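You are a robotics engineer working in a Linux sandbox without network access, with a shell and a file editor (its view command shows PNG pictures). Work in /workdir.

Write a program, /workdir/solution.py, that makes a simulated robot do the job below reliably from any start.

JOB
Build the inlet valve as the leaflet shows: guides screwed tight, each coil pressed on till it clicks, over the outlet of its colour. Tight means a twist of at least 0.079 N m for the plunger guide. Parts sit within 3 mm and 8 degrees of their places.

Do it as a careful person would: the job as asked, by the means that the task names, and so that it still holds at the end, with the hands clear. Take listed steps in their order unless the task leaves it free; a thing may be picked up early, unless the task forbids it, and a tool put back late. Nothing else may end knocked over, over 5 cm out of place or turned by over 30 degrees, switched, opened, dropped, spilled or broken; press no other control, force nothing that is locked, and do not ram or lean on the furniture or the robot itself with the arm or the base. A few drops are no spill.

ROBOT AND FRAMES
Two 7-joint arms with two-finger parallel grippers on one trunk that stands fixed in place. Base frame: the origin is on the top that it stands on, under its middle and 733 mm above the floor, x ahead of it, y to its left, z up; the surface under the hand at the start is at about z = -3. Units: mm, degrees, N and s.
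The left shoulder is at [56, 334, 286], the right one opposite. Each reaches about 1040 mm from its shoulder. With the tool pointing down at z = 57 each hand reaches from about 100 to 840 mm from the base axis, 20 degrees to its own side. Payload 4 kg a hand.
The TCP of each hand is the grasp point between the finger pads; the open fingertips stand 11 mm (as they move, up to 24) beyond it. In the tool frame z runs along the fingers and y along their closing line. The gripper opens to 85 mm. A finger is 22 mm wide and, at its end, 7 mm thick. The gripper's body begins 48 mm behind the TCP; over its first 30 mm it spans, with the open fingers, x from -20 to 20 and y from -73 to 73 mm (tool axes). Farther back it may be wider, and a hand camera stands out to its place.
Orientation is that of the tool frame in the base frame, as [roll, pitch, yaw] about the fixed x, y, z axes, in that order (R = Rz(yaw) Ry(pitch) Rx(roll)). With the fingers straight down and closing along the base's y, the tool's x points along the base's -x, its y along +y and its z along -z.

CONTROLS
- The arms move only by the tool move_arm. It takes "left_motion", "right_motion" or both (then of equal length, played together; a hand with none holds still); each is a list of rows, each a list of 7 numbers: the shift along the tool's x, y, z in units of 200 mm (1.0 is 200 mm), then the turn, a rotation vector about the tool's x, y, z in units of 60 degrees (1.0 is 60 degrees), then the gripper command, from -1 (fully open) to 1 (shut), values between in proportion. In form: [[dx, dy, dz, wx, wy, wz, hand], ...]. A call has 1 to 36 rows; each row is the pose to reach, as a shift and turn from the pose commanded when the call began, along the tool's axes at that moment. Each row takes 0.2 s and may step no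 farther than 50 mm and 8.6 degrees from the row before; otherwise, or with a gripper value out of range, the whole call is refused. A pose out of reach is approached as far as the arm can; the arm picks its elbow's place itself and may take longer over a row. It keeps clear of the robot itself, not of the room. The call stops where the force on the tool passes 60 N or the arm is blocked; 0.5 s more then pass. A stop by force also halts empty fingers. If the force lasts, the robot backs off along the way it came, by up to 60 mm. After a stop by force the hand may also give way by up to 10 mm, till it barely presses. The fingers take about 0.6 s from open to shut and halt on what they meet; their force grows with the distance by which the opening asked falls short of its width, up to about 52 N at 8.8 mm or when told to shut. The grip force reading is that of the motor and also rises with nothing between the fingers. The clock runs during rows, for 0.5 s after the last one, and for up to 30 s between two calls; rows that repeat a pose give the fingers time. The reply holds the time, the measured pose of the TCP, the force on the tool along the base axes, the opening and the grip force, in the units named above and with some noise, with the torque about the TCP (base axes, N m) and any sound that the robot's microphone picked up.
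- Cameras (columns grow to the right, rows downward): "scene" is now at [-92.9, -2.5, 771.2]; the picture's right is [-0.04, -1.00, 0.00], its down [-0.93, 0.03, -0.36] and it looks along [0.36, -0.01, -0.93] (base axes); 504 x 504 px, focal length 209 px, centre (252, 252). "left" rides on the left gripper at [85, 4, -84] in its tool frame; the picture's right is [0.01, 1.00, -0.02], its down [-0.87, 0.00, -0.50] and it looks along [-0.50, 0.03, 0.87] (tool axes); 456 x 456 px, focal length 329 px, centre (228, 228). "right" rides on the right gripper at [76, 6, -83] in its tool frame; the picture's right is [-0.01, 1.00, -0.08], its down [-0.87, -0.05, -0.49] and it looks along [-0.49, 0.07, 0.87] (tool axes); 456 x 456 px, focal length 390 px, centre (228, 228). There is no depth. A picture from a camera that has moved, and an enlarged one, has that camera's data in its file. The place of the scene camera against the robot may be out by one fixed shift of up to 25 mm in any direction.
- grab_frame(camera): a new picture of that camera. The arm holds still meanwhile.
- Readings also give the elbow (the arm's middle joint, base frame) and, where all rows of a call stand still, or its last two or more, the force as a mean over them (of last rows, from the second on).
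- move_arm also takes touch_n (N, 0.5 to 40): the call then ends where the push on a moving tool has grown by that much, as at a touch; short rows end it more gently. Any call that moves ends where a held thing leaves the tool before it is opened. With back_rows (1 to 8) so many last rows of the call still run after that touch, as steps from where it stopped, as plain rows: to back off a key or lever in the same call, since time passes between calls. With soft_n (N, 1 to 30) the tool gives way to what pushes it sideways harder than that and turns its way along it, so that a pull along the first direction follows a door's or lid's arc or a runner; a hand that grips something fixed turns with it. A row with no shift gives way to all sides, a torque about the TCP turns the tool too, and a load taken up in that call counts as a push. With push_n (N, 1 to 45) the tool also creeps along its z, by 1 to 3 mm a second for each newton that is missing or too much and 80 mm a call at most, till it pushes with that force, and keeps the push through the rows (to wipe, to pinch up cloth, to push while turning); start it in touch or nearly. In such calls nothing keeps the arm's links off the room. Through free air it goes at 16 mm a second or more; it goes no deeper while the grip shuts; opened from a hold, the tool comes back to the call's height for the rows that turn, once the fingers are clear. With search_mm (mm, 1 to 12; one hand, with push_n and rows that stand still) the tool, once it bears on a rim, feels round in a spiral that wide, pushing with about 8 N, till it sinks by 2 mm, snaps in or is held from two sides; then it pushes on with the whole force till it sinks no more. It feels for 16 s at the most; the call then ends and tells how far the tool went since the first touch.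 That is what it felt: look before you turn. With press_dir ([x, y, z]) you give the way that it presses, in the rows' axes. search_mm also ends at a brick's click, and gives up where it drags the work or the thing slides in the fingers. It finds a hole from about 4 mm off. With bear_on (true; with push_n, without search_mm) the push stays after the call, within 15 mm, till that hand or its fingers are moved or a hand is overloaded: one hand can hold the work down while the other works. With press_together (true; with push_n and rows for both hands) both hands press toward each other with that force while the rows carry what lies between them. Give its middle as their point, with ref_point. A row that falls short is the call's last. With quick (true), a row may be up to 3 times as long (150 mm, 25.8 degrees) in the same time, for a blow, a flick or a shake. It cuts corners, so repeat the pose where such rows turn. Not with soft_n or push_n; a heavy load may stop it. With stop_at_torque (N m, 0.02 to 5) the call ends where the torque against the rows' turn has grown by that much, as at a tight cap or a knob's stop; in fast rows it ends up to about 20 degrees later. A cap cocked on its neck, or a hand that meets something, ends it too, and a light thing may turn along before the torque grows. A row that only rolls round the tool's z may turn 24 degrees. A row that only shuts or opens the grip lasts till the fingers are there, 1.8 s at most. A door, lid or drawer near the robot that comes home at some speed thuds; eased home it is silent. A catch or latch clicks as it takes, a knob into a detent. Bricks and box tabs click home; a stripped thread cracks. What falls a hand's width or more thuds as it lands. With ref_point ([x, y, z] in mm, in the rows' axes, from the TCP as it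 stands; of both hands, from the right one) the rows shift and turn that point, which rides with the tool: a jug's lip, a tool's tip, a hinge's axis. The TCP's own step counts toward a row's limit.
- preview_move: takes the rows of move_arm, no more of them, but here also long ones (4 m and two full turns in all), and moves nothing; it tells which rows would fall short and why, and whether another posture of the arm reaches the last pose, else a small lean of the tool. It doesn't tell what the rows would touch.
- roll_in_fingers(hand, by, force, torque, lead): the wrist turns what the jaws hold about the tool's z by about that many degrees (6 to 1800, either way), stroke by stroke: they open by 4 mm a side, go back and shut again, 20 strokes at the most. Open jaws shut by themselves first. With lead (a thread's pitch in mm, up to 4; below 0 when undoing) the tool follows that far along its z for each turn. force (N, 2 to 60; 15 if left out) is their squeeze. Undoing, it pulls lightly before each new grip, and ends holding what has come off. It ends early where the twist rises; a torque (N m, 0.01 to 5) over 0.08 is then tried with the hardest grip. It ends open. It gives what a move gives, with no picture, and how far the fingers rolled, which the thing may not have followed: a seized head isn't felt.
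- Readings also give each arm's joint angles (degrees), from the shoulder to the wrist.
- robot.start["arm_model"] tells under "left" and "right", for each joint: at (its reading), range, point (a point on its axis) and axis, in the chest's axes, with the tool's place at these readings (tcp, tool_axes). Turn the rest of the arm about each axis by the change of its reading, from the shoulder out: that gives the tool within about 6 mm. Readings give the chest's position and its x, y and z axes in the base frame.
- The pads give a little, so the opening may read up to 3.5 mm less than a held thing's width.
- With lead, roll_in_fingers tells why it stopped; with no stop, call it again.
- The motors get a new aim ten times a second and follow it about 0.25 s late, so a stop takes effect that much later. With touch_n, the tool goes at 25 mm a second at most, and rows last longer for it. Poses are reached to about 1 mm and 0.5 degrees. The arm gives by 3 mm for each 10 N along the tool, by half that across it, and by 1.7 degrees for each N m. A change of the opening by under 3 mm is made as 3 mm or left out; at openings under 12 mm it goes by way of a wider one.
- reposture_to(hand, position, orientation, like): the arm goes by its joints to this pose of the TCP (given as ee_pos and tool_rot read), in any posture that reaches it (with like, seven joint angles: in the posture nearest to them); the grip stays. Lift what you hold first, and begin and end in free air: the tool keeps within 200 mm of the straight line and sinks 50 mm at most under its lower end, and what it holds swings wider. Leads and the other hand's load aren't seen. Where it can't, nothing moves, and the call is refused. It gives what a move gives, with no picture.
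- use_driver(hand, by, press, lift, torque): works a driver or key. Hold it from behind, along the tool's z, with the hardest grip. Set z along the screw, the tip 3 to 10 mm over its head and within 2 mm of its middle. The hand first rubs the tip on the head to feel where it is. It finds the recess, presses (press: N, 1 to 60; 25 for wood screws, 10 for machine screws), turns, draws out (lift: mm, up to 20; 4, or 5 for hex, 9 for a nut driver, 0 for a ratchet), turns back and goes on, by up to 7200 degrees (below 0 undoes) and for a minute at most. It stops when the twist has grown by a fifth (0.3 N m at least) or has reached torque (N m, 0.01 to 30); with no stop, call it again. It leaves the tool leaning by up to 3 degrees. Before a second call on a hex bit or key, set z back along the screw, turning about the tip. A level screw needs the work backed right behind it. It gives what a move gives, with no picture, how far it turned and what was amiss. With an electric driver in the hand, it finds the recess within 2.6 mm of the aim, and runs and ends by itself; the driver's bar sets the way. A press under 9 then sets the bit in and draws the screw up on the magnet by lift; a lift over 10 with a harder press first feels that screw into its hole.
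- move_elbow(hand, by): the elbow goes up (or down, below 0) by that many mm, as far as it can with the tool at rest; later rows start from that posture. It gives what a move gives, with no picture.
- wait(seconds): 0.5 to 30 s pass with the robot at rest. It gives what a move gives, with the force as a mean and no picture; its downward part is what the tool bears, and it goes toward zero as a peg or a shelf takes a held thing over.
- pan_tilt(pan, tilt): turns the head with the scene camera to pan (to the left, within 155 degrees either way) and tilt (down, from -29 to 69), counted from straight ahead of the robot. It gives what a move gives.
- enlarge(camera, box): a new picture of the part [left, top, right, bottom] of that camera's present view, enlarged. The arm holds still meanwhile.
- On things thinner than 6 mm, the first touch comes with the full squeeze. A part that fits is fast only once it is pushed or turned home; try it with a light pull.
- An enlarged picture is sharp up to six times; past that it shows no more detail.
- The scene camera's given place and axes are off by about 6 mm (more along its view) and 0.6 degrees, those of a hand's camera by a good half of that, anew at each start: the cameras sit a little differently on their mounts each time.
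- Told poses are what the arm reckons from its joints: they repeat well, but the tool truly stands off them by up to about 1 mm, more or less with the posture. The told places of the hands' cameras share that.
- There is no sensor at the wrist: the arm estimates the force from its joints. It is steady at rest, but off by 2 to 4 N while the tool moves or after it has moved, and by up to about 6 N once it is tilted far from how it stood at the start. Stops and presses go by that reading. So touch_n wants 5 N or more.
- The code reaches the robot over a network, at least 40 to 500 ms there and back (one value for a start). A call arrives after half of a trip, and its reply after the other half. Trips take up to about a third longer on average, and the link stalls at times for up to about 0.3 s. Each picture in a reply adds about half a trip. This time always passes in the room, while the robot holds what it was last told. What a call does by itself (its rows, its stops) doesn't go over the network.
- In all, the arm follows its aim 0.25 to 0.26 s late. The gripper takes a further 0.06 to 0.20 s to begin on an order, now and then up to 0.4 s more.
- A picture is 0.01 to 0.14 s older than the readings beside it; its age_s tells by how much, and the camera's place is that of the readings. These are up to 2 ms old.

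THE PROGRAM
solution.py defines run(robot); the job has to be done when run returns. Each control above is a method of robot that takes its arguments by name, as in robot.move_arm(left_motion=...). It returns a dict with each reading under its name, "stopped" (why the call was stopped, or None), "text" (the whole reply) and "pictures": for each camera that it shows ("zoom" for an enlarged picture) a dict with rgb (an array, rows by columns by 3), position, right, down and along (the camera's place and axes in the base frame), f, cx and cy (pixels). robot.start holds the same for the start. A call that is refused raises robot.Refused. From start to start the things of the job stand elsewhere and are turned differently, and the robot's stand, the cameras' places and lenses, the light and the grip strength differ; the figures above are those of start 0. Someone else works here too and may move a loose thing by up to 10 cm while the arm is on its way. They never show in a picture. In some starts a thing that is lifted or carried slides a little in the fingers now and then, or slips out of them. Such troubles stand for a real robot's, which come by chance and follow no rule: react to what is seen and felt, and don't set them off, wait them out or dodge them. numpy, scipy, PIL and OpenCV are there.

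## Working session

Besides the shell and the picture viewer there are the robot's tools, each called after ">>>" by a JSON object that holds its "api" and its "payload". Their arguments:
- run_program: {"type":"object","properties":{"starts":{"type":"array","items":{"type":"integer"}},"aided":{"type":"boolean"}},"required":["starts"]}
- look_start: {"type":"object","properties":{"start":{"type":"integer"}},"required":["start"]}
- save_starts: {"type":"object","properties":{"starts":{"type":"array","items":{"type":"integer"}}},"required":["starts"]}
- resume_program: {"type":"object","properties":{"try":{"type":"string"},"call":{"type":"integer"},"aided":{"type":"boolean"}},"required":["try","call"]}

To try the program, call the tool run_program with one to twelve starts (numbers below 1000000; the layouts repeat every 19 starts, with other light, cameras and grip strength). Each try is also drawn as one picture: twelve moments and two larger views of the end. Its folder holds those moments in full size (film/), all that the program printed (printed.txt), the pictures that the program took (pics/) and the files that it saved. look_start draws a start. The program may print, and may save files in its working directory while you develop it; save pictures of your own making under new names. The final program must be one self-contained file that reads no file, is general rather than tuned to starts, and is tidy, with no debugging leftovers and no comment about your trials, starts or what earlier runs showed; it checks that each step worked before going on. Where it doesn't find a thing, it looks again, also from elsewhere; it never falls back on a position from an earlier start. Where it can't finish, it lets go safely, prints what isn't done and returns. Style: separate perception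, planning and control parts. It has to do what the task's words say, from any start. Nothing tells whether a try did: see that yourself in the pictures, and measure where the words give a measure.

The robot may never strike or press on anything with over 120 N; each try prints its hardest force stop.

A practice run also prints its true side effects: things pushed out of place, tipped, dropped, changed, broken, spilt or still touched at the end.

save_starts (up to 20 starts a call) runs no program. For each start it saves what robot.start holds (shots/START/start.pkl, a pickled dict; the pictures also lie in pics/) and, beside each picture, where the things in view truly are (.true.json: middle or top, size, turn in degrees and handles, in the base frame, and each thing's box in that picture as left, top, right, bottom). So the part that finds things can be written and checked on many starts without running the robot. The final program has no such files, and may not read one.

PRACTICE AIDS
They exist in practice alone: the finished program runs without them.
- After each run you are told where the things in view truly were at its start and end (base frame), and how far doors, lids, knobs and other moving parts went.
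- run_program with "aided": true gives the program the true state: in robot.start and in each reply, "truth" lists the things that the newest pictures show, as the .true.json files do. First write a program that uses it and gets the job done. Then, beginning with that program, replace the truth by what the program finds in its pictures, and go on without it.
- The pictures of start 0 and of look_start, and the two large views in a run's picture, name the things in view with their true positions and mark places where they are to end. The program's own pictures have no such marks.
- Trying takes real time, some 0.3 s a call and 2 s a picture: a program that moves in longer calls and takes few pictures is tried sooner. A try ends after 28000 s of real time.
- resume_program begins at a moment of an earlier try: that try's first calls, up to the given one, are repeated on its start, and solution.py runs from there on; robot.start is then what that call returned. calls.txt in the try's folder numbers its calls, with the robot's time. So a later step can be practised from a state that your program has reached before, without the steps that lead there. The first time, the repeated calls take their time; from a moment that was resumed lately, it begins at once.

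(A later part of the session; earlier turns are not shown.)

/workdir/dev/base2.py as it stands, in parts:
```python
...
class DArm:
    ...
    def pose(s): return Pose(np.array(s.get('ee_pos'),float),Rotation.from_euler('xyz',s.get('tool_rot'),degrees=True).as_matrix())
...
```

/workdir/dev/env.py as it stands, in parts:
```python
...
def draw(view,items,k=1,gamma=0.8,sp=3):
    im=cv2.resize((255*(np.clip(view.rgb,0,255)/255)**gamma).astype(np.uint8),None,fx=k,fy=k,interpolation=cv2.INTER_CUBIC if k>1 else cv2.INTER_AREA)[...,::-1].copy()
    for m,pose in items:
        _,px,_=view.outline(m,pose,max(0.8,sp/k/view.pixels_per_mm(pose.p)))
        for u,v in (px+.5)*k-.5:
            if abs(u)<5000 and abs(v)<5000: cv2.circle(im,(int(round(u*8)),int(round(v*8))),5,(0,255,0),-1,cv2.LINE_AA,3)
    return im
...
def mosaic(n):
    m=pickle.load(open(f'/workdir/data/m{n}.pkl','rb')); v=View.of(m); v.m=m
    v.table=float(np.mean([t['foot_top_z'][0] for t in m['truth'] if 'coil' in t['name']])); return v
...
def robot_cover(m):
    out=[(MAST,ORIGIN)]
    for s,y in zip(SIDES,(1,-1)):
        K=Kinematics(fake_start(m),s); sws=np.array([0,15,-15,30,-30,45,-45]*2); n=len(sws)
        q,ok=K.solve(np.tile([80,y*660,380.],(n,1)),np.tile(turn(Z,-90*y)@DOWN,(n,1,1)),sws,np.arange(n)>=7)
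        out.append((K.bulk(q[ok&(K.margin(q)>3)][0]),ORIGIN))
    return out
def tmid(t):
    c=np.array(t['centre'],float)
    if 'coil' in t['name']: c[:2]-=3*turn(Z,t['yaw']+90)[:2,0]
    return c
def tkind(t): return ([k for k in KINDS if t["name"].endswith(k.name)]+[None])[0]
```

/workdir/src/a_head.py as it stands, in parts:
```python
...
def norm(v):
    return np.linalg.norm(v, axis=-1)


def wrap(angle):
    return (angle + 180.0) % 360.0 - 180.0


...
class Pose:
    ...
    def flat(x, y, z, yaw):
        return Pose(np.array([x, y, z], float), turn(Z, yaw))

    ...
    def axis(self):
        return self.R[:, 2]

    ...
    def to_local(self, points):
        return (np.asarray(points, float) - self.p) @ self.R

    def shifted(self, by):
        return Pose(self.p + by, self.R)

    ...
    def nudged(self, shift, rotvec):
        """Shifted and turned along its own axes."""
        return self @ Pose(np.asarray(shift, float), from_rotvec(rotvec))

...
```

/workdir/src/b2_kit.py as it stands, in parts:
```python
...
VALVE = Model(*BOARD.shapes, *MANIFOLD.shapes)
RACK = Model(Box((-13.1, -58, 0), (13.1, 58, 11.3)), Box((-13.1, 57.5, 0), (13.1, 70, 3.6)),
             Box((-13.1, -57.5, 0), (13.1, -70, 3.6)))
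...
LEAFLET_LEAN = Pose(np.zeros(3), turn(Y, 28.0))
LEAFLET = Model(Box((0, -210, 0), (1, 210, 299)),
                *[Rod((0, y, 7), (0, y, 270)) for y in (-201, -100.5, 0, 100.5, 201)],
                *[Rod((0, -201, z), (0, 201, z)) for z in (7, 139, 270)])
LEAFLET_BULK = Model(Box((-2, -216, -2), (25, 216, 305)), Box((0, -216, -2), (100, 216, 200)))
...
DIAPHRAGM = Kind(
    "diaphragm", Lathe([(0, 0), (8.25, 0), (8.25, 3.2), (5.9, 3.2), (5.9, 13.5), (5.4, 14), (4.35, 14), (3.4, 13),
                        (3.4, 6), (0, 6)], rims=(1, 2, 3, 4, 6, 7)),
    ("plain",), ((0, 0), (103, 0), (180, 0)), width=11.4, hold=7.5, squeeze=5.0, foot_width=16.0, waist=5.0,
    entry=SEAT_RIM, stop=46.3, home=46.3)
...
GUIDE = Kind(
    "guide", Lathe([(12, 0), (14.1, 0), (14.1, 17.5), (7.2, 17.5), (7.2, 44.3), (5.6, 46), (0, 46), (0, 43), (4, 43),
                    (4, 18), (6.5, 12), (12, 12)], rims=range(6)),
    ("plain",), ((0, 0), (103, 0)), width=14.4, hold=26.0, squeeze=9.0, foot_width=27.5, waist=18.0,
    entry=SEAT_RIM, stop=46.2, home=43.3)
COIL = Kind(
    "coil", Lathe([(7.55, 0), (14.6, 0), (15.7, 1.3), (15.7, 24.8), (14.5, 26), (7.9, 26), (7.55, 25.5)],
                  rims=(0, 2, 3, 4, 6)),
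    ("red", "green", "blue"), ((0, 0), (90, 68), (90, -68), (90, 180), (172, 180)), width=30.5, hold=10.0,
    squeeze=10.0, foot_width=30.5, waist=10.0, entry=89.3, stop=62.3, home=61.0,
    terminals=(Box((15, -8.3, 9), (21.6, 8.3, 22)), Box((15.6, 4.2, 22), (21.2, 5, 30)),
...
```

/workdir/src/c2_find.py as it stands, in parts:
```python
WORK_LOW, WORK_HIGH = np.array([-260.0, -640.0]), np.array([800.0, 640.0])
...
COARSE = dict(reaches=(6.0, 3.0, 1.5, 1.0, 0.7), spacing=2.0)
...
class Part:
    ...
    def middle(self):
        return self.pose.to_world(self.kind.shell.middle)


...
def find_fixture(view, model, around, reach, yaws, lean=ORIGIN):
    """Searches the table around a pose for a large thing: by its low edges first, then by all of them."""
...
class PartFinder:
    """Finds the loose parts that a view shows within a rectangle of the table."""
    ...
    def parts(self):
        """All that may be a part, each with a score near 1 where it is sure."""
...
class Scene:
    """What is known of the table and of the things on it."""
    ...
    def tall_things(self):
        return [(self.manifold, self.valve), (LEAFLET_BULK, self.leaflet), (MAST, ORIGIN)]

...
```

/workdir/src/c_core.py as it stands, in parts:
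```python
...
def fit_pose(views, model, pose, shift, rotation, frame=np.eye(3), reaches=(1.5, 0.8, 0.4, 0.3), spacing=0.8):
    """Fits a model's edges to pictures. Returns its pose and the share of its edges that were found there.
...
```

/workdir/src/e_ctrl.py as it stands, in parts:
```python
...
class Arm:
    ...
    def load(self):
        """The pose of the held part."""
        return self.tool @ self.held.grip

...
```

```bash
        return np.array(self.link.readings[f"{self.side}_{name}"], float)

    @property
    def tool(self):
        return Pose(self._reading("ee_pos") + self.bias,
                    Rotation.from_euler("xyz", self._reading("tool_rot"), degrees=True).as_matrix())

    @property
    def joints(self):
        return self._reading("joint angles")

    @property
    def opening(self):
        return float(self._reading("opening"))

    @property
    def load(self):
        """The pose of the held part."""
        return self.tool @ self.held.grip

    @property
    def is_parked(self):
        return np.abs(self.joints - self.parking)[:4].max() < 15.0

    def bulk(self, q=None):
        tool = self.tool if q is None else self.chain.tool(q)
        return [(self.chain.bulk(self.joints if q is None else q), ORIGIN), (hand_model(round(self.opening)), tool)]

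    def is_holding(self):
        return self.held is not None and self.opening > self.asked + 0.35 * self.held.part.kind.squeeze

    def _row(self, pose):
        tool = self.tool
        return [*(tool.to_local(pose.p) / 200.0).tolist(), *(to_rotvec(tool.R.T @ pose.R) / 60.0).tolist(),
                1.0 - 2.0 * self.asked / WIDE_OPEN]

    def _play(self, poses, **options):
        stopped = self.link.call("move_arm", **{f"{self.side}_motion": [self._row(p) for p in poses]}, **options)["stopped"]
        if self.held and not self.is_holding():
            name, self.held = self.held.part.kind.name, None
            raise Setback(f"the {name} is no longer in the fingers")
        return stopped

    def _line(self, goal, step):
        start = self.tool
        count = np.ceil(max(norm(goal.p - start.p) / step, start.turn_to(goal) / 8.0))
        return [start.toward(goal, share) for share in np.linspace(0, 1, int(np.clip(count, 1, 36)) + 1)[1:]]

    def move(self, goal, step=45.0):
        """Moves the tool in a straight line through free air."""
        stopped = self._play(self._line(goal, step))
        if stopped or norm(self.tool.p - goal.p) > 8.0:
            raise Setback(f"the {self.side} hand fell short: {stopped or 'out of reach'}")

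    def feel(self, goal, force=5.0, step=1.0):
        """Moves the tool slowly toward a pose, and tells whether it touched something on the way."""
        return self._play(self._line(goal, step), touch_n=force) is not None

    def press(self, force, **options):
        """Presses straight down."""
        self._play([self.tool] * 5, push_n=force, press_dir=(self.tool.R.T @ -Z).tolist(), **options)

    def set_opening(self, opening):
        self.asked = float(np.clip(opening, 0.0, WIDE_OPEN))
        self._play([self.tool])

    def take(self, part, width):
        """Shuts the fingers on a part."""
        self.set_opening(width - part.kind.squeeze)
        self.held = Held(part, self.tool.inverse() @ part.pose, width)
        if not self.is_holding() or self.opening > width + 3.0:
            self.let_go()
            raise Setback(f"the grip on the {part.kind.name} failed")

    def let_go(self):
        self.held = None
        self.set_opening(self.opening + 8.0)

    def reaches(self, *poses):
        return "every row is in reach" in self.link.call(
            "preview_move", **{f"{self.side}_motion": [self._row(pose) for pose in poses]})

    def reposture(self, q):
        tool = self.chain.tool(q)
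        stopped = self.link.call("reposture_to", hand=self.side, position=tool.p.tolist(), like=q.tolist(),
                                 orientation=Rotation.from_matrix(tool.R).as_euler("xyz", degrees=True).tolist())["stopped"]
        if self.held and not self.is_holding():
            name, self.held = self.held.part.kind.name, None
            raise Setback(f"the {name} is no longer in the fingers")
        if stopped:
            raise Setback(f"the {self.side} arm was stopped: {stopped}")

    def look(self, cover=(), point=None, around=30.0):
        """The camera's whole view and, where a point is given, an enlarged one of its surroundings."""
        views = [self._view(self.link.picture(self.side), cover)]
        if point is not None:
            whole = views[0]
            half = min(around * whole.pixels_per_mm(point), whole.size[0] / 2)
            centre = np.clip(whole.project(point), half, whole.size - half)
            corner = np.floor(centre - half)
            views.append(self._view(self.link.picture(self.side, [*corner, *(corner + np.floor(2 * half))]), cover))
        return views

    def _view(self, picture, cover):
        view = View.of(picture)
        view.told = view.told.shifted(self.bias)
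        view.camera = view.told @ self.camera_error
        view.cover = [(hand_model(round(self.opening), False), self.tool), *cover]
        return view


class Driver:
    """Brings the arms to the poses that the planner chose."""

    def __init__(self, planner):
        self.planner = planner

    def go(self, plan):
        """Takes the plan's arm to its waiting pose; the other arm makes way unless it holds a part."""
        arm, option, other = plan.arm, plan.option, self.planner.other(plan.arm)
        if not other.held:
            self.park(other)
        try:
            if not (self.planner.can_go_straight(plan) and arm.reaches(option.waiting, option.tool)):
                self._swing(arm, self.planner.raised(arm, plan.joints))
                if not arm.reaches(option.waiting, option.tool):
                    raise Setback(f"the {arm.side} hand cannot reach its goal")
            arm.move(option.waiting)
        except Setback:
            self.planner.failed.append(plan)
            raise

    def park(self, arm):
        if not arm.is_parked:
            self._swing(arm, np.append(arm.parking[:6], np.clip(arm.joints[6], -120.0, 120.0)))

    def _swing(self, arm, goal):
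        rise = arm.chain.tool(self.planner.raised(arm, arm.joints)).p - arm.chain.tool(arm.joints).p
        if rise[2] > 5.0:
            arm.move(arm.tool.shifted(rise))
        route = self.planner.route(arm, goal)
        if route is None:
            raise Setback(f"there is no free way for the {arm.side} arm")
        for q in route:
            arm.reposture(q)


def tuck_away(arm):
    """Parks an arm before the scene is known: high up, and swinging close to its base."""
    if arm.tool.p[2] < 380.0:
        arm.move(arm.tool.shifted((390.0 - arm.tool.p[2]) * Z))
    for share in (0.0, 0.5, 1.0):
        arm.reposture(np.append(share * arm.parking[0], arm.parking[1:]))
E
cat > src/f_job.py <<'E'


# ======================================================================== the job


@dataclass(eq=False)
class Step:
    """One part to be fitted, and its place in the valve's frame."""
    kind: Kind
    colour: str
    place: np.ndarray
    name: str


def leaflet_steps(colours):
    """The steps in the leaflet's order, given the colour of each seat's outlet."""
    return [Step(kind, colour if kind is COIL else "plain", seat, f"{kind.name} over the {colour} outlet")
            for kind in (DIAPHRAGM, PLUNGER, GUIDE, COIL) for seat, colour in zip(SEATS, colours)
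            ] + [Step(SIEVE, "orange", INLET, "sieve in the inlet")]


class Surveyor:
    """Moves the cameras about to learn where things are."""
    GRID = np.indices((19, 25, 1)).reshape(3, -1).T * 45.0 + (-135.0, -540.0, 0.0)

    def __init__(self, link, arms):
        self.link, self.arms = link, arms
        self.scene_view, self.scene_error = None, ORIGIN
        self.scene = self._find_fixtures()
        self.planner = Planner(self.scene, arms)
        self.driver = Driver(self.planner)

    def _robot(self):
        return [thing for arm in self.arms for thing in arm.bulk()]

    def _find_fixtures(self):
        for head in (None, (0.0, 65.0), (25.0, 60.0), (-25.0, 60.0)):
            if head:
                self.link.call("pan_tilt", pan=head[0], tilt=head[1])
            view = self.scene_view = View.of(self.link.table_picture())
            view.cover = self._robot() + [(MAST, ORIGIN)]
            valve, _ = find_fixture(view, VALVE, Pose.flat(300, 0, -4, 0), 500.0, range(0, 360, 4))
            valve, share = fit_pose([view], VALVE, valve, (20, 20, 30), (1, 1, 5), **COARSE)
            if share > 0.5:
                rise = (-4.0 - valve.p[2]) * Z
                view.camera, valve = view.camera.shifted(rise), Pose.flat(*(valve.p + rise), valve.yaw)
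                view.cover.append((VALVE, valve))
                leaflet, share = find_fixture(view, LEAFLET, valve.nudged((220, 0, 0), (0, 0, 0)), 220.0,
                                              range(-20, 21, 2), LEAFLET_LEAN)
                if share > 0.3:
                    return Scene(valve, leaflet)
        raise Setback("the valve and its leaflet were not found")

    def calibrate(self):
        """Learns the errors of all cameras on the valve. Returns the colours of its outlets."""
        scene, view, guess = self.scene, self.scene_view, self.scene.valve
        views = [view for arm in self.arms for view in self._calibrate_hand(arm)]
        seen, _ = fit_pose([view], VALVE, guess, (10, 10, 10), (0.1, 0.1, 2), **COARSE)
        correction = scene.valve @ seen.inverse()
        self.scene_error = view.told.inverse() @ correction @ view.camera
        view.camera = view.told @ self.scene_error
        view.cover = self._robot_when(view) + [(VALVE, scene.valve), (MAST, ORIGIN)]
        scene.leaflet, _ = fit_pose([view], LEAFLET, correction @ scene.leaflet, (10, 10, 0), (0, 0, 3), **COARSE)
        view.cover.append((LEAFLET_BULK, scene.leaflet))
        scene.rack, _ = find_fixture(view, RACK, scene.valve, 450.0, range(0, 180, 4))
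        self._survey(view)
        return outlet_colours(views, scene.valve)

    def _robot_when(self, view):
        return [thing for arm in self.arms for thing in arm.bulk(arm.parking)]

    def _calibrate_hand(self, arm):
        scene, sightings, valve, level = self.scene, [], self.scene.valve, None
        for height, count in ((270.0, 1), (190.0, 3), (105.0, 3)):
            if height < 150.0:
                level = self._touch_seat(arm, valve) - SEAT_RIM
                arm.camera_error, valve = hand_eye(sightings, valve, level)
            yaws = list(range(0, 360, 30 if count == 1 else 120))
            for _ in range(count):
                options = [Option(valve @ Pose(height * Z, turn(Z, yaw) @ DOWN)) for yaw in yaws]
                plan = self.planner.best(options, [arm])
                if plan is None:
                    break
                yaws.pop(options.index(plan.option))
                self.driver.go(plan)
                view, = arm.look()
                seen, share = find_near(view, VALVE, valve, 15.0 if sightings else 60.0)
                if share > 0.45:
                    sightings.append((view, seen))
                    arm.camera_error, valve = hand_eye(sightings, valve, level)
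            if len(sightings) < count:
                raise Setback(f"the {arm.side} camera did not find the valve")
        if arm is self.arms[0]:
            scene.valve = valve
        arm.bias = scene.valve.p - valve.p
        arm.move(arm.tool.shifted(60.0 * Z))
        for view, _ in sightings:
            view.camera = view.told.shifted(arm.bias) @ arm.camera_error
        return [view for view, _ in sightings]

    def _touch_seat(self, arm, valve):
        """The height of the middle seat's rim, felt with the fingertips."""
        arm.set_opening(14.0)
        rim = Pose(valve.p + (SEAT_RIM + fingertip(14.0)) * Z, arm.tool.R)
        arm.move(rim.shifted(24.0 * Z))
        if not arm.feel(rim.shifted(-24.0 * Z), step=1.4):
            raise Setback("the valve was not felt where it was seen")
        height = arm.tool.p[2] - fingertip(14.0)
        arm.move(arm.tool.shifted(35.0 * Z))
        arm.set_opening(WIDE_OPEN)
        return height

    def survey(self):
        """Looks over the whole table with the arms out of the way."""
        for arm in self.arms:
            self.driver.park(arm)
        view = View.of(self.link.table_picture())
        view.camera = view.told @ self.scene_error
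        self._survey(view)

    def _survey(self, view):
        scene = self.scene
        view.cover = self._robot_when(view) + scene.tall_things()
        finder = PartFinder(view, scene, WORK_LOW, WORK_HIGH, 1.2)
        grid = self.GRID + scene.table * Z
        grid = grid[np.all([model.distance(at.to_local(grid + 5.0 * Z)) > 3.0 for model, at in scene.things()], axis=0)]
        scene.hints, scene.unseen = [scene.rack.p], grid
        scene.bare = grid[finder.shows(grid, 35.0, bare=True) & (norm(grid - scene.valve.p) < 350.0)]
        scene.take_in(finder)

    def inspect(self, arm, point):
        """Updates the scene around a point from where the hand is. Returns the views."""
        views = arm.look(self.scene.tall_things() + self._robot_seen_by(arm), point, 36.0)
        self.scene.take_in(PartFinder(views[0], self.scene, point[:2] - 130.0, point[:2] + 130.0, 1.5))
        for view in views:
            view.cover += [(BOARD, self.scene.valve), (RACK, self.scene.rack)]
        return views

    def _robot_seen_by(self, arm):
        return self.planner.other(arm).bulk() + [(arm.chain.pedestal, ORIGIN)]

    def search(self, step):
        """Looks for a step's part: over the whole table, then with a hand's camera wherever it may be hidden."""
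        scene = self.scene
        if not scene.wanted(step):
            self.survey()
        spots = list(scene.hints)
        while not scene.wanted(step):
            if not spots and not len(scene.unseen):
                raise Setback(f"no {step.kind.name} was found")
            if not spots:
                nearest = norm(scene.unseen - scene.valve.p).argmin()
                spots, scene.unseen = [scene.unseen[nearest]], np.delete(scene.unseen, nearest, axis=0)
            spot = spots.pop(0)
            blocking = scene.tall_things() + [(arm.chain.pedestal, ORIGIN) for arm in self.arms]
            plan = self.planner.best(viewpoints(spot, 260.0, blocking), self.arms, least=10.0)
            if plan:
                self.driver.go(plan)
                plan.arm.set_opening(WIDE_OPEN)
                self.inspect(plan.arm, spot)


class Builder:
    """Fetches the parts and fits them."""
    TRIES = 8

    def __init__(self, surveyor):
        self.surveyor, self.link, self.arms = surveyor, surveyor.link, surveyor.arms
        self.scene, self.planner, self.driver = surveyor.scene, surveyor.planner, surveyor.driver

    def do(self, step):
        """Carries out a step, and tells whether it worked in the end."""
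        for _ in range(self.TRIES):
            try:
                if step not in self.scene.fitted:
                    self._insert(self._fetch(step), step)
                if step.kind is GUIDE:
                    self._tighten(step)
                return True
            except Setback as setback:
                print(f"{step.name}: {setback}")
                self.recover()
        return False

    def recover(self):
        """Gets both hands empty and into free air."""
        for arm in self.arms:
            with suppress(Setback):
                if not arm.held and arm.asked < WIDE_OPEN:
                    arm.let_go()
                if arm.tool.p[2] < self.scene.table + 130.0:
                    arm.move(arm.tool.advanced(-70.0), 20.0)
                if arm.held:
                    self._put_down(arm)

    def _fetch(self, step):
        """Returns an arm that holds the step's part by its top."""
        for _ in range(3):
            arm = self._pick(step)
            if arm.held.part.tilt:
                arm = self._hand_over(arm)
            if angle_between(arm.held.grip.axis, -Z) < 20.0 and self._plan_insertion(arm, step):
                return arm
            self._put_down(arm)
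        raise Setback("no grip on the part lets the hand reach the valve")

    def _pick(self, step):
        plan, part = None, None
        for _ in range(8):
            if part is None:
                self.surveyor.search(step)
                part, plan = self._choose(step)
            self.driver.go(plan)
            arm = plan.arm
            if arm.asked < WIDE_OPEN:
                arm.set_opening(WIDE_OPEN)
            part = self._look_closely(arm, step, part)
            plan = part and self.planner.best(grasps(part), self.arms, but=part)
            if plan is None:
                part = None
            elif plan.arm is arm and arm.tool.turn_to(plan.option.tool) < 50.0 and norm(
                    arm.tool.p - plan.option.waiting.p) < 45.0:
                self._grip(plan, part)
                return arm
        raise Setback(f"no {step.kind.name} could be gripped")

    def _choose(self, step):
        """The wanted part that is surest and easiest to take, and the plan for it."""
        parts = sorted(self.scene.wanted(step), key=lambda part: -part.score)
        for part in parts:
            plan = self.planner.best(grasps(part), self.arms, but=part)
            if plan:
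                return part, plan
        blocking = self.scene.tall_things()
        plan = self.planner.best(viewpoints(parts[0].middle, 230.0, blocking), self.arms, least=10.0)
        if plan is None:
            self.scene.loose.remove(parts[0])
            raise Setback(f"a {step.kind.name} lies out of reach")
        return parts[0], plan

    def _look_closely(self, arm, step, expected):
        """The wanted part that lies nearest to where one was expected, with its exact pose; None if there is none."""
        views = self.surveyor.inspect(arm, expected.middle)
        part = min(self.scene.wanted(step), key=lambda p: norm(p.middle - expected.middle), default=None)
        if part is None or norm(part.middle - expected.middle) > 150.0:
            return None
        part.pose, share = refine_resting(views, part)
        if share < 0.45:
            self.scene.loose.remove(part)
            return None
        return part

    def _grip(self, plan, part):
        arm, option = plan.arm, plan.option
        self.driver.go(plan)
        arm.set_opening(option.opening)
        arm.move(option.tool.advanced(-35.0))
        if arm.feel(option.tool.advanced(-5.0), 8.0, 3.0) or (
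                arm.feel(option.tool, 8.0) and norm(arm.tool.p - option.tool.p) > 2.0):
            self.planner.failed.append(plan)
            raise Setback(f"the fingers met something beside the {part.kind.name}")
        arm.take(part, option.closed)
        if part in self.scene.loose:
            self.scene.loose.remove(part)
            arm.move(arm.tool.shifted(15.0 * Z), 5.0)
            arm.move(option.waiting.shifted(15.0 * Z), 30.0)

    def _look_at_load(self, arm, cover=()):
        """Measures how the part lies in the fingers. Returns the views."""
        kind = arm.held.part.kind
        views = arm.look(cover, arm.load.to_world(kind.shell.middle), kind.model.radius + 10.0)
        pose, share = refine_held(views, kind, arm.load, arm.tool)
        if share < 0.4:
            raise Setback(f"the {kind.name} does not lie in the fingers as it should")
        arm.held.grip = arm.tool.inverse() @ pose
        return views

    def _hand_over(self, giver):
        """Passes a part that was not standing upright to the other hand, which takes it by its top."""
        taker, kind = self.planner.other(giver), giver.held.part.kind

        def taking(pose, q):
            return self.planner.best(end_grasps(kind, pose, leans=(0,)), [taker], beside=giver.bulk(q))

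        shown = islice(self.planner.plans(presentations(giver.held), [giver], least=20.0), 40)
        plan = next((p for p in shown if taking(p.option.tool @ giver.held.grip, p.joints)), None)
        if plan is None:
            raise Setback("the hands cannot meet")
        self.driver.go(plan)
        self._look_at_load(giver)
        part = replace(giver.held.part, pose=giver.load, tilt=0.0)
        for looked in (False, True):
            plan = taking(part.pose, None)
            if plan is None:
                raise Setback("the hands cannot meet")
            if looked:
                self._grip(plan, part)
                break
            self.driver.go(plan)
            taker.set_opening(WIDE_OPEN)
            views = taker.look(giver.bulk(), part.middle, 36.0)
            part.pose, share = fit_pose(views, kind.model, giver.load, (2, 2, 0.7), (1, 1, 0), taker.tool.R,
                                        (3.0, 2.0, 1.2, 0.7, 0.4, 0.3))
            if share < 0.35:
                raise Setback(f"the {kind.name} was not seen in the other hand")
        giver.let_go()
        giver.move(giver.tool.advanced(-STAND_OFF), 25.0)
        self.driver.park(giver)
        return taker

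    def _put_down(self, arm):
        """Sets the held part down on a bare spot, on the face that it rested on."""
        part = arm.held.part
        rest = part.kind.resting(0, 0, 0, 0) if part.tilt == 0 else Pose(ORIGIN.p, part.pose.R)
        rest = rest.shifted(-(rest.to_world(part.kind.model.corners)[:, 2].min()) * Z)
        room = self.planner.gaps(self.scene.bare[:, None] + 10.0 * Z, 0.0, self.scene.things())
        spots = sorted(self.scene.bare[room >= self.planner.FAR], key=lambda spot: norm(spot - (340.0, 0.0, 0.0)))
        targets = [Pose.flat(*spot, yaw) @ rest for spot in spots[:12] for yaw in range(0, 360, 30)]
        plan = self.planner.best(placings(arm.held, targets, STAND_OFF), [arm])
        if plan is None:
            raise Setback("there is no spot to put the part down")
        self.driver.go(plan)
        arm.move(plan.option.tool.shifted(12.0 * Z))
        arm.feel(plan.option.tool.shifted(-4.0 * Z), step=0.7)
        self.scene.loose.append(replace(part, pose=plan.option.tool @ arm.held.grip, score=2.0))
        arm.let_go()
        arm.move(arm.tool.advanced(-STAND_OFF), 25.0)

    def _plan_insertion(self, arm, step):
        spins = (0,) if step.kind.terminals else range(0, 360, 15)
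        targets = [self.scene.valve @ Pose(step.place + step.kind.home * Z, turn(Z, spin)) for spin in spins]
        return self.planner.best(placings(arm.held, targets, step.kind.entry - step.kind.home + 55.0), [arm])

    def _insert(self, arm, step):
        kind, plan = step.kind, self._plan_insertion(arm, step)
        self.driver.go(plan)
        valve, R = self.scene.valve, (plan.option.tool @ arm.held.grip).R

        def tool_for(height):
            spin = valve.yaw if kind.terminals else Pose(ORIGIN.p, R).yaw
            return Pose.flat(*valve.to_world(step.place + height * Z), spin) @ arm.held.grip.inverse()

        for attempt in range(4):
            arm.move(tool_for(kind.entry + 10.0), 25.0)
            valve = self._look_at_valve(arm)
            for rise in (5.0, 3.0, 1.5):
                arm.feel(tool_for(kind.entry + rise), step=2.0)
            arm.feel(tool_for(kind.stop - 2.0))
            if attempt and valve.to_local(arm.load.p)[2] > kind.stop + 1.5:
                arm.press(8.0, search_mm=3.0)
            if self._is_seated(arm, step):
                break
        else:
            raise Setback("the part does not go into its place")
        if kind is COIL:
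            self._press_home(arm)
        arm.let_go()
        self.scene.note_fitted(step, kind.stop if kind is GUIDE else kind.home)
        if kind is not GUIDE:
            arm.move(arm.tool.shifted((kind.length + 45.0) * Z), 15.0)

    def _look_at_valve(self, arm):
        """The valve's pose as the hand sees it, along with how the part lies in the fingers."""
        views = self._look_at_load(arm)
        views[0].cover.append((arm.held.part.kind.model, arm.load))
        valve, share = fit_pose(views[:1], self.scene.assembly, self.scene.valve, (1.5, 1.5, 0.3), (0.1, 0.1, 0.3),
                                spacing=1.2)
        return valve if share > 0.4 else self.scene.valve

    def _is_seated(self, arm, step):
        return self.scene.valve.to_local(arm.load.p)[2] < step.kind.stop + 1.5

    def _press_home(self, arm):
        heard = len(self.link.sounds)
        for force in (25.0, 45.0):
            arm.press(force)
            if any("snap" in sound for sound in self.link.sounds[heard:]):
                return
        raise Setback("the coil did not click")

    def _tighten(self, step):
        arm = next(arm for arm in self.arms if not arm.is_parked)
        tips = self.scene.valve.to_world(step.place + (GUIDE.stop + GUIDE.hold + fingertip(GUIDE.width)) * Z)
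        arm.move(Pose(tips, swing(arm.tool.axis, -Z) @ arm.tool.R))
        for _ in range(3):
            reply = self.link.call("roll_in_fingers", hand=arm.side, by=1080, force=30, torque=0.16, lead=1.5)
            if "torque asked" in str(reply["stopped"]):
                break
        arm.asked = arm.opening
        self.scene.note_fitted(step, GUIDE.home)
        arm.move(arm.tool.shifted(80.0 * Z), 15.0)


def run(robot):
    link = Link(robot)
    arms = [Arm(link, side) for side in SIDES]
    try:
        for arm in arms:
            tuck_away(arm)
        surveyor = Surveyor(link, arms)
        steps = leaflet_steps(surveyor.calibrate())
    except Setback as setback:
        print(f"Not done: the whole valve ({setback}).")
        return
    builder = Builder(surveyor)
    while steps and builder.do(steps[0]):
        steps.pop(0)
    for arm in arms:
        with suppress(Setback):
            builder.driver.park(arm)
    print("Not done: " + ", ".join(step.name for step in steps) + "." if steps else "The valve is built.")
E
sed -i 's/^from dataclasses import/from contextlib import suppress\nfrom dataclasses import/; s/from itertools import permutations, product/from itertools import islice, permutations, product/' src/a_head.py
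cat > dev/build.py <<'E'
"""build.py [final | extra files...]: concatenates src into solution.py"""
import sys
names=('a_head','b_shapes','b2_kit','c_core','c2_find','d_kin','d2_plan','e_ctrl','f_job')
s=''.join(open(f'/workdir/src/{n}.py').read() for n in names)
if sys.argv[1:]!=['final']:
    for f in ['debug']+sys.argv[1:]: s+='\n\n'+open(f'/workdir/dev/{f}.py').read()
compile(s,'solution.py','exec'); open('/workdir/solution.py','w').write(s); print(s.count('\n'),'lines')
E
cat > dev/debug.py <<'E'
import pickle,time,traceback,sys
np.set_printoptions(suppress=True,precision=2,linewidth=200)
_D=dict(n=0,link=None,t0=time.time(),calls=0)
_LOG=open('log.txt','w',buffering=1)
def log(*a):
    print('[%d %.0fs/%.0f]'%(_D['calls'],_D['link'].readings['time_s'] if _D['link'] else 0,time.time()-_D['t0']),*a,file=_LOG)
def _draw(view,items,k=1,sp=3):
    im=cv2.resize((255*(np.clip(view.rgb,0,255)/255)**.8).astype(np.uint8),None,fx=k,fy=k,interpolation=cv2.INTER_CUBIC if k>1 else cv2.INTER_AREA)[...,::-1].copy()
    for m,pose in items:
        _,px,_=view.outline(m,pose,max(0.8,sp/k/view.pixels_per_mm(pose.p)))
        for u,v in (px+.5)*k-.5: cv2.circle(im,(int(round(u*8)),int(round(v*8))),5,(0,255,0),-1,cv2.LINE_AA,3)
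    return im
def _pk(v):
    return dict(rgb=v.rgb.astype(np.uint8),cam=(v.camera.p,v.camera.R),told=(v.told.p,v.told.R),f=v.f,centre=v.centre,
                cover=[(_name(m),p.p,p.R) for m,p in v.cover])
def _name(m):
    for k in KINDS:
        if m is k.model: return k.name
    for n in ('VALVE','BOARD','RACK','MAST','LEAFLET_BULK','MANIFOLD'):
        if m is globals()[n]: return n
    if len(m.shapes) in (9,13) and isinstance(m.shapes[0],Box) and m.shapes[0].low[0]==-11: return ('hand',round(2*m.shapes[0].low[1]),len(m.shapes)==13)
    return 'manifold' if m.shapes[0] is MANIFOLD.shapes[0] else 'other'
def _save(tag,views,items,**data):
    _D['n']+=1; name='d%03d_%s'%(_D['n'],tag)
    cv2.imwrite(name+'.jpg',np.hstack([_draw(v,items) for v in views]))
    pickle.dump(dict(views=[_pk(v) for v in views],items=[(_name(m),p.p,p.R) for m,p in items],**data),open(name+'.pkl','wb')); return name
def _wrap(owner,name,after):
    f=globals()[name] if owner is None else getattr(owner,name)
    def g(*a,**k):
        r=f(*a,**k); after(r,*a,**k); return r
    if owner is None: globals()[name]=g
    else: setattr(owner,name,g)
def _diff(a,b,R=np.eye(3)): return 'd',R.T@(a.p-b.p),'rot',R.T@to_rotvec(a.R@b.R.T)
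_call=Link.call
def _call2(self,control,**k):
    _D['link']=self; _D['calls']+=1
    try: r=_call(self,control,**k)
    except Setback as e: log('REFUSED',e); raise
    side=k.get('hand') or ('left' if 'left_motion' in k else 'right')
    if control=='preview_move':
        if 'every row is in reach' not in r: log('preview',r['text'][:300].replace('\n',' | '))
    elif control not in('grab_frame','enlarge'):
        ex={a:b for a,b in r.items() if not a.startswith(('left_','right_','chest','head ','head,','stopped','stops so')) and 'allow a turn' not in a and a not in('text','pictures','time_s','truth','arm_model')}
        st=r['stopped']; st='touch' if st and 'changed by as much' in st else st
        if st or ex or 'push_n' in k or _D.get('verbose'): log(' ',control,side[0],{a:b for a,b in k.items() if a in('push_n','search_mm')} or '',r.get(side+'_ee_pos'),'F',r.get(side+'_wrist_force'),'o',r.get(side+'_opening'),st or '',ex or '',list(r.get('pictures') or ''))
    return r
Link.call=_call2
_wrap(None,'find_near',lambda r,view,model,pose,reach:log('near %.2f'%r[1],*_diff(r[0],pose),_save('near',[view],[(model,r[0])])))
_wrap(Surveyor,'_touch_seat',lambda r,self,arm,valve:(log('touch level',r-SEAT_RIM,'was',valve.p[2]),pickle.dump(r,open('touch_%s.pkl'%arm.side,'wb'))))
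_wrap(Surveyor,'_calibrate_hand',lambda r,self,arm:log('CAL',arm.side,arm.camera_error.p,to_rotvec(arm.camera_error.R),'valve',self.scene.valve.p,self.scene.valve.yaw,'bias',arm.bias))
_wrap(Surveyor,'calibrate',lambda r,self:log('colours',r,'scene error',self.scene_error.p,to_rotvec(self.scene_error.R),'rack',self.scene.rack.p,'leaflet',self.scene.leaflet.p))
def _pp(p): return '%s%s%s(%d,%d)%.2f'%(p.kind.name[0],p.colour[0] if p.kind is COIL else '','/%d'%p.tilt if p.tilt else '',*p.middle[:2],p.score)
def _parts(r,self):
    _D['n']+=1; name='d%03d_find'%_D['n']; im=_draw(self.flat,[(p.kind.model,p.pose) for p in r]); im[~self.known]//=2; im[self.odd,2]=255; cv2.imwrite(name+'.jpg',im)
    s=self.scene; pickle.dump(dict(views=[_pk(self.view)],fix=[(a.p,a.R) for a in (s.valve,s.leaflet,s.rack)],fitted=[(k.kind.name,k.place) for k in s.fitted]),open(name+'.pkl','wb'))
    log('found',' '.join(_pp(p) for p in r),name)
_wrap(PartFinder,'parts',_parts)
_wrap(None,'refine_resting',lambda r,views,part:log('rest %s %.2f'%(part.kind.name,r[1]),*_diff(r[0],part.pose),_save('rest',views,[(part.kind.model,r[0])],guess=(part.pose.p,part.pose.R),tilt=part.tilt)))
_wrap(None,'refine_held',lambda r,views,kind,pose,tool:log('held %s %.2f'%(kind.name,r[1]),*_diff(r[0],pose,tool.R),_save('held',views,[(kind.model,r[0])],guess=(pose.p,pose.R),tool=(tool.p,tool.R))))
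_wrap(Builder,'_look_at_valve',lambda r,self,arm:log('valve',*_diff(r,self.scene.valve,arm.tool.R)))
_wrap(Builder,'_is_seated',lambda r,self,arm,step:log('seated',r,self.scene.valve.to_local(arm.load.p)-step.place-step.kind.stop*Z))
_wrap(Arm,'take',lambda r,self,part,width:log('took',self.side,part.kind.name,'o',self.opening,'gf',self._reading('grip_force'),'grip',self.held.grip.p-fingertip(width)*Z))
_go=Driver.go
def _go2(self,plan):
    o=plan.option; log('go',plan.arm.side,o.tool.p.round(),'tilt %.0f yaw %.0f'%(angle_between(o.tool.axis,-Z),wrap(o.tool.yaw+180)),'cost %.1f/%.1f'%(o.cost,plan.cost),'open',o.opening,'q',plan.joints.round().astype(int)); _go(self,plan)
    d=np.abs(plan.arm.joints-plan.joints).max()
    if d>25: log('   posture differs',plan.arm.joints.round().astype(int))
Driver.go=_go2
_wrap(Planner,'route',lambda r,self,arm,goal:log('   route',arm.side,None if r is None else len(r)))
_do=Builder.do
def _do2(self,step):
    log('=====',step.name); r=_do(self,step); return r
Builder.do=_do2
_rec=Builder.recover
def _rec2(self):
    log('!!!!! SETBACK',sys.exc_info()[1]); _rec(self)
Builder.recover=_rec2
_run=run
def run(robot):
    try: _run(robot)
    finally: log('END',traceback.format_exc() if sys.exc_info()[0] else ''); print('real %.0f s'%(time.time()-_D['t0']))
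E
python3 dev/build.py
```

```text
1898 lines
```

```bash
cd /workdir && rm -f data/w*.pkl && cat > dev/t_parts.py <<'E'
exec(open('/workdir/dev/env.py').read())
def setup(n):
    """corrected scene view and fixtures, with the camera's shift taken from the truth"""
    f=f'/workdir/data/w{n}.pkl'; v=mosaic(n); v.cover=robot_cover(v.m)
    if not os.path.exists(f):
        V,_=find_fixture(v,VALVE,Pose.flat(300,0,-4,0),500,range(-60,60,4)); V,s=fit_pose([v],VALVE,V,(20,20,30),(1,1,5),**COARSE)
        v.camera=v.camera.shifted([0,0,v.table-V.p[2]]); V=Pose.flat(*V.p[:2],v.table,V.yaw)
        v.cover+=[(VALVE,V)]; Lf,sl=find_fixture(v,LEAFLET,V.nudged((220,0,0),(0,0,0)),220,range(-20,21,2),LEAFLET_LEAN)
        v.cover+=[(LEAFLET_BULK,Lf)]; K,sk=find_fixture(v,RACK,V,450,range(0,180,4))
        S=Scene(V,Lf); S.rack=K; v.cover=robot_cover(v.m)+S.tall_things()
        P=PartFinder(v,S,WORK_LOW,WORK_HIGH,1.0).parts()
        d=[tmid(t)-p.middle for t in v.m['truth'] for p in P if t['name'].endswith(p.kind.name) and p.score>.75 and p.kind in (COIL,DIAPHRAGM) and norm(tmid(t)-p.middle)<45]
        d=np.median(d,axis=0)*[1,1,0]; v.camera=v.camera.shifted(d); V,K,Lf=[a.shifted(d) for a in (V,K,Lf)]; print('   shift',v.camera.p-v.told.p,'shares %.2f %.2f %.2f'%(s,sl,sk),V.to_local(Lf.p)[:2].round(),round(Lf.yaw-V.yaw),V.to_local(K.p)[:2].round())
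        pickle.dump([(a.p,a.R) for a in (v.camera,V,K,Lf)],open(f,'wb'))
    v.camera,V,K,Lf=[Pose(*a) for a in pickle.load(open(f,'rb'))]
    S=Scene(V,Lf); S.rack=K; v.cover=robot_cover(v.m)+S.tall_things()
    return v,S
if __name__=='__main__':
  for n in map(int,sys.argv[1:]):
    v,S=setup(n); t=time.time()
    F=PartFinder(v,S,WORK_LOW,WORK_HIGH,1.2); P=F.parts(); t=time.time()-t
    used=set(); out=[]
    for x in filter(tkind,v.m['truth']):
        c=[p for p in P if norm((p.middle-tmid(x))[:2])<9 and p.kind is tkind(x)]
        if not c: out.append('MISS_%s%s'%(tkind(x).name[0],'' if 'plunger' in x['name'] else x['centre'])); continue
        p=c[0]; used.add(p); bad=abs(p.tilt-x['tilt'])>10 or (p.kind is COIL and (p.colour not in x['name'] or abs(wrap(p.pose.yaw-x['yaw']-90))>15)) or (p.kind is GUIDE and abs(wrap(np.degrees(np.arctan2(p.pose.axis[1],p.pose.axis[0]))-x['yaw']))>15)
        if bad or p.score<.8: out.append('%s%.2f%s'%(p.kind.name[0],p.score,'!BAD tilt %d %s yaw %d/%d'%(p.tilt,p.colour,p.pose.yaw,x['yaw']) if bad else ''))
    print(n,'%.1fs'%t,' '.join(sorted(out)),'| extra',[(p.kind.name[0],p.tilt,*map(int,p.middle[:2]),round(p.score,2)) for p in P if p not in used and p.score>.6],sum(p not in used for p in P),flush=True)
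    pickle.dump([(p.kind.name,p.colour,p.pose.p,p.pose.R,p.tilt,p.score) for p in used],open(f'/workdir/data/p{n}.pkl','wb'))
    im=draw(F.flat,[(p.kind.model,p.pose) for p in P]); im[~F.known]//=2; im[F.odd,2]=255; cv2.imwrite(f'/workdir/dev/f{n}.jpg',im)
E
rm -f dev/f*.png; export OMP_NUM_THREADS=1 OPENBLAS_NUM_THREADS=1; (python3 dev/t_parts.py 95 96 97 98 99 100 101 102 103 > /tmp/a.txt 2>&1 & python3 dev/t_parts.py 104 105 106 107 108 109 110 111 112 113 > /tmp/b.txt 2>&1; wait); cat /tmp/a.txt /tmp/b.txt | cut -c1-300
```

```text
   shift [ -2.83 -11.08  11.45] shares 0.75 0.70 0.95 [216. -68.] -7 [ -0. 236.]
95 6.8s c0.95!BAD tilt 172 green yaw 0/-87 g0.80 | extra [] 1
   shift [ 4.03 12.62  6.82] shares 0.76 0.53 0.87 [215. -50.] 1 [ -1. 235.]
96 5.8s MISS_s[205.0, -465.0, 8.0] g0.77 | extra [('p', 0.0, 255, 120, 0.91), ('p', 0.0, 251, 244, 0.96)] 5
   shift [-16.31   9.39   6.32] shares 0.81 0.60 0.85 [233. -59.] 1 [ -1. 235.]
97 6.1s  | extra [('p', 0.0, 329, 152, 0.9), ('p', 90, 811, 111, 0.61)] 8
   shift [ 1.23 14.21 10.42] shares 0.68 0.52 0.83 [228. -88.] 2 [  0. 236.]
98 5.1s MISS_c[-97.0, -36.0, 9.0] | extra [] 2
   shift [-13.63  14.31   4.1 ] shares 0.78 0.56 0.88 [213.  -2.] 2 [ -0. 235.]
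99 5.7s  | extra [('p', 0.0, 234, 224, 0.88), ('p', 0.0, 217, 347, 0.95)] 8
   shift [28.83 10.52 10.64] shares 0.71 0.66 0.86 [227.  19.] 6 [ -1. 235.]
100 5.2s  | extra [] 4
   shift [19.62  6.33 21.77] shares 0.74 0.53 0.93 [187. -30.] -4 [  0. 236.]
101 5.2s g0.71 | extra [('p', 0.0, 140, 196, 0.89)] 4
   shift [-3.03 12.67 14.5 ] shares 0.78 0.57 0.79 [209.  77.] 0 [  1. 237.]
102 6.5s MISS_p | extra [('p', 0.0, 295, 314, 0.88), ('p', 0.0, 269, 191, 0.85)] 9
   shift [ 9.5  12.98 16.63] shares 0.75 0.64 0.74 [233. -68.] 3 [  0. 236.]
103 5.6s  | extra [] 5
   shift [-10.86  -4.29   4.93] shares 0.76 0.49 0.87 [200. -76.] 1 [ -2. 235.]
104 5.5s  | extra [('p', 0.0, 228, 280, 0.85), ('p', 0.0, 211, 295, 0.92)] 5
   shift [15.88 11.61  8.07] shares 0.79 0.66 0.78 [244. -20.] 2 [ -0. 235.]
105 7.8s MISS_p | extra [('p', 0.0, 391, 221, 0.87), ('p', 0.0, 375, 111, 0.88)] 10
   shift [10.16 14.47 14.42] shares 0.78 0.52 0.80 [227. -48.] 2 [ -0. 236.]
106 7.4s MISS_p | extra [('p', 0.0, 248, 151, 0.89), ('p', 0.0, 248, 259, 0.87)] 12
   shift [13.82 14.34 12.05] shares 0.79 0.52 0.87 [ 220. -136.] 6 [  0. 235.]
107 6.3s  | extra [('p', 0.0, 300, 319, 0.98), ('p', 0.0, 303, 274, 0.92), ('p', 0, -104, 20, 0.62)] 11
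   shift [-1.59 23.88 15.14] shares 0.78 0.54 0.90 [205. -44.] 11 [ -1. 235.]
108 5.3s  | extra [('p', 0.0, 222, 107, 0.89), ('p', 0.0, 227, 214, 0.89)] 6
   shift [-7.48  2.88  5.  ] shares 0.75 0.47 0.87 [224.  80.] 7 [ -0. 236.]
109 5.9s d0.60 | extra [('p', 0.0, 259, 162, 0.88), ('p', 0.0, 251, 269, 0.85)] 7
   shift [-9.47 -9.41 11.21] shares 0.75 0.62 0.91 [217.  22.] -4 [ -0. 236.]
110 4.7s  | extra [('p', 0.0, 272, 261, 0.87)] 4
   shift [  3.43 -20.29  -2.77] shares 0.77 0.68 0.92 [225.  36.] 2 [ -0. 235.]
111 5.1s  | extra [] 5
   shift [10.17 13.21 12.2 ] shares 0.75 0.53 0.69 [203.  82.] -11 [ -0. 235.]
112 6.0s g0.74 | extra [('p', 0.0, 258, 222, 0.91), ('p', 0, -104, 20, 0.66)] 5
   shift [-10.5   -3.97  13.  ] shares 0.79 0.64 0.76 [229.  39.] -3 [ -0. 235.]
113 5.9s  | extra [('p', 0.0, 313, 198, 0.9), ('p', 0.0, 322, 285, 0.86), ('s', 0, 236, 95, 0.62), ('s', 0, 237, 97, 0.62)] 6
```

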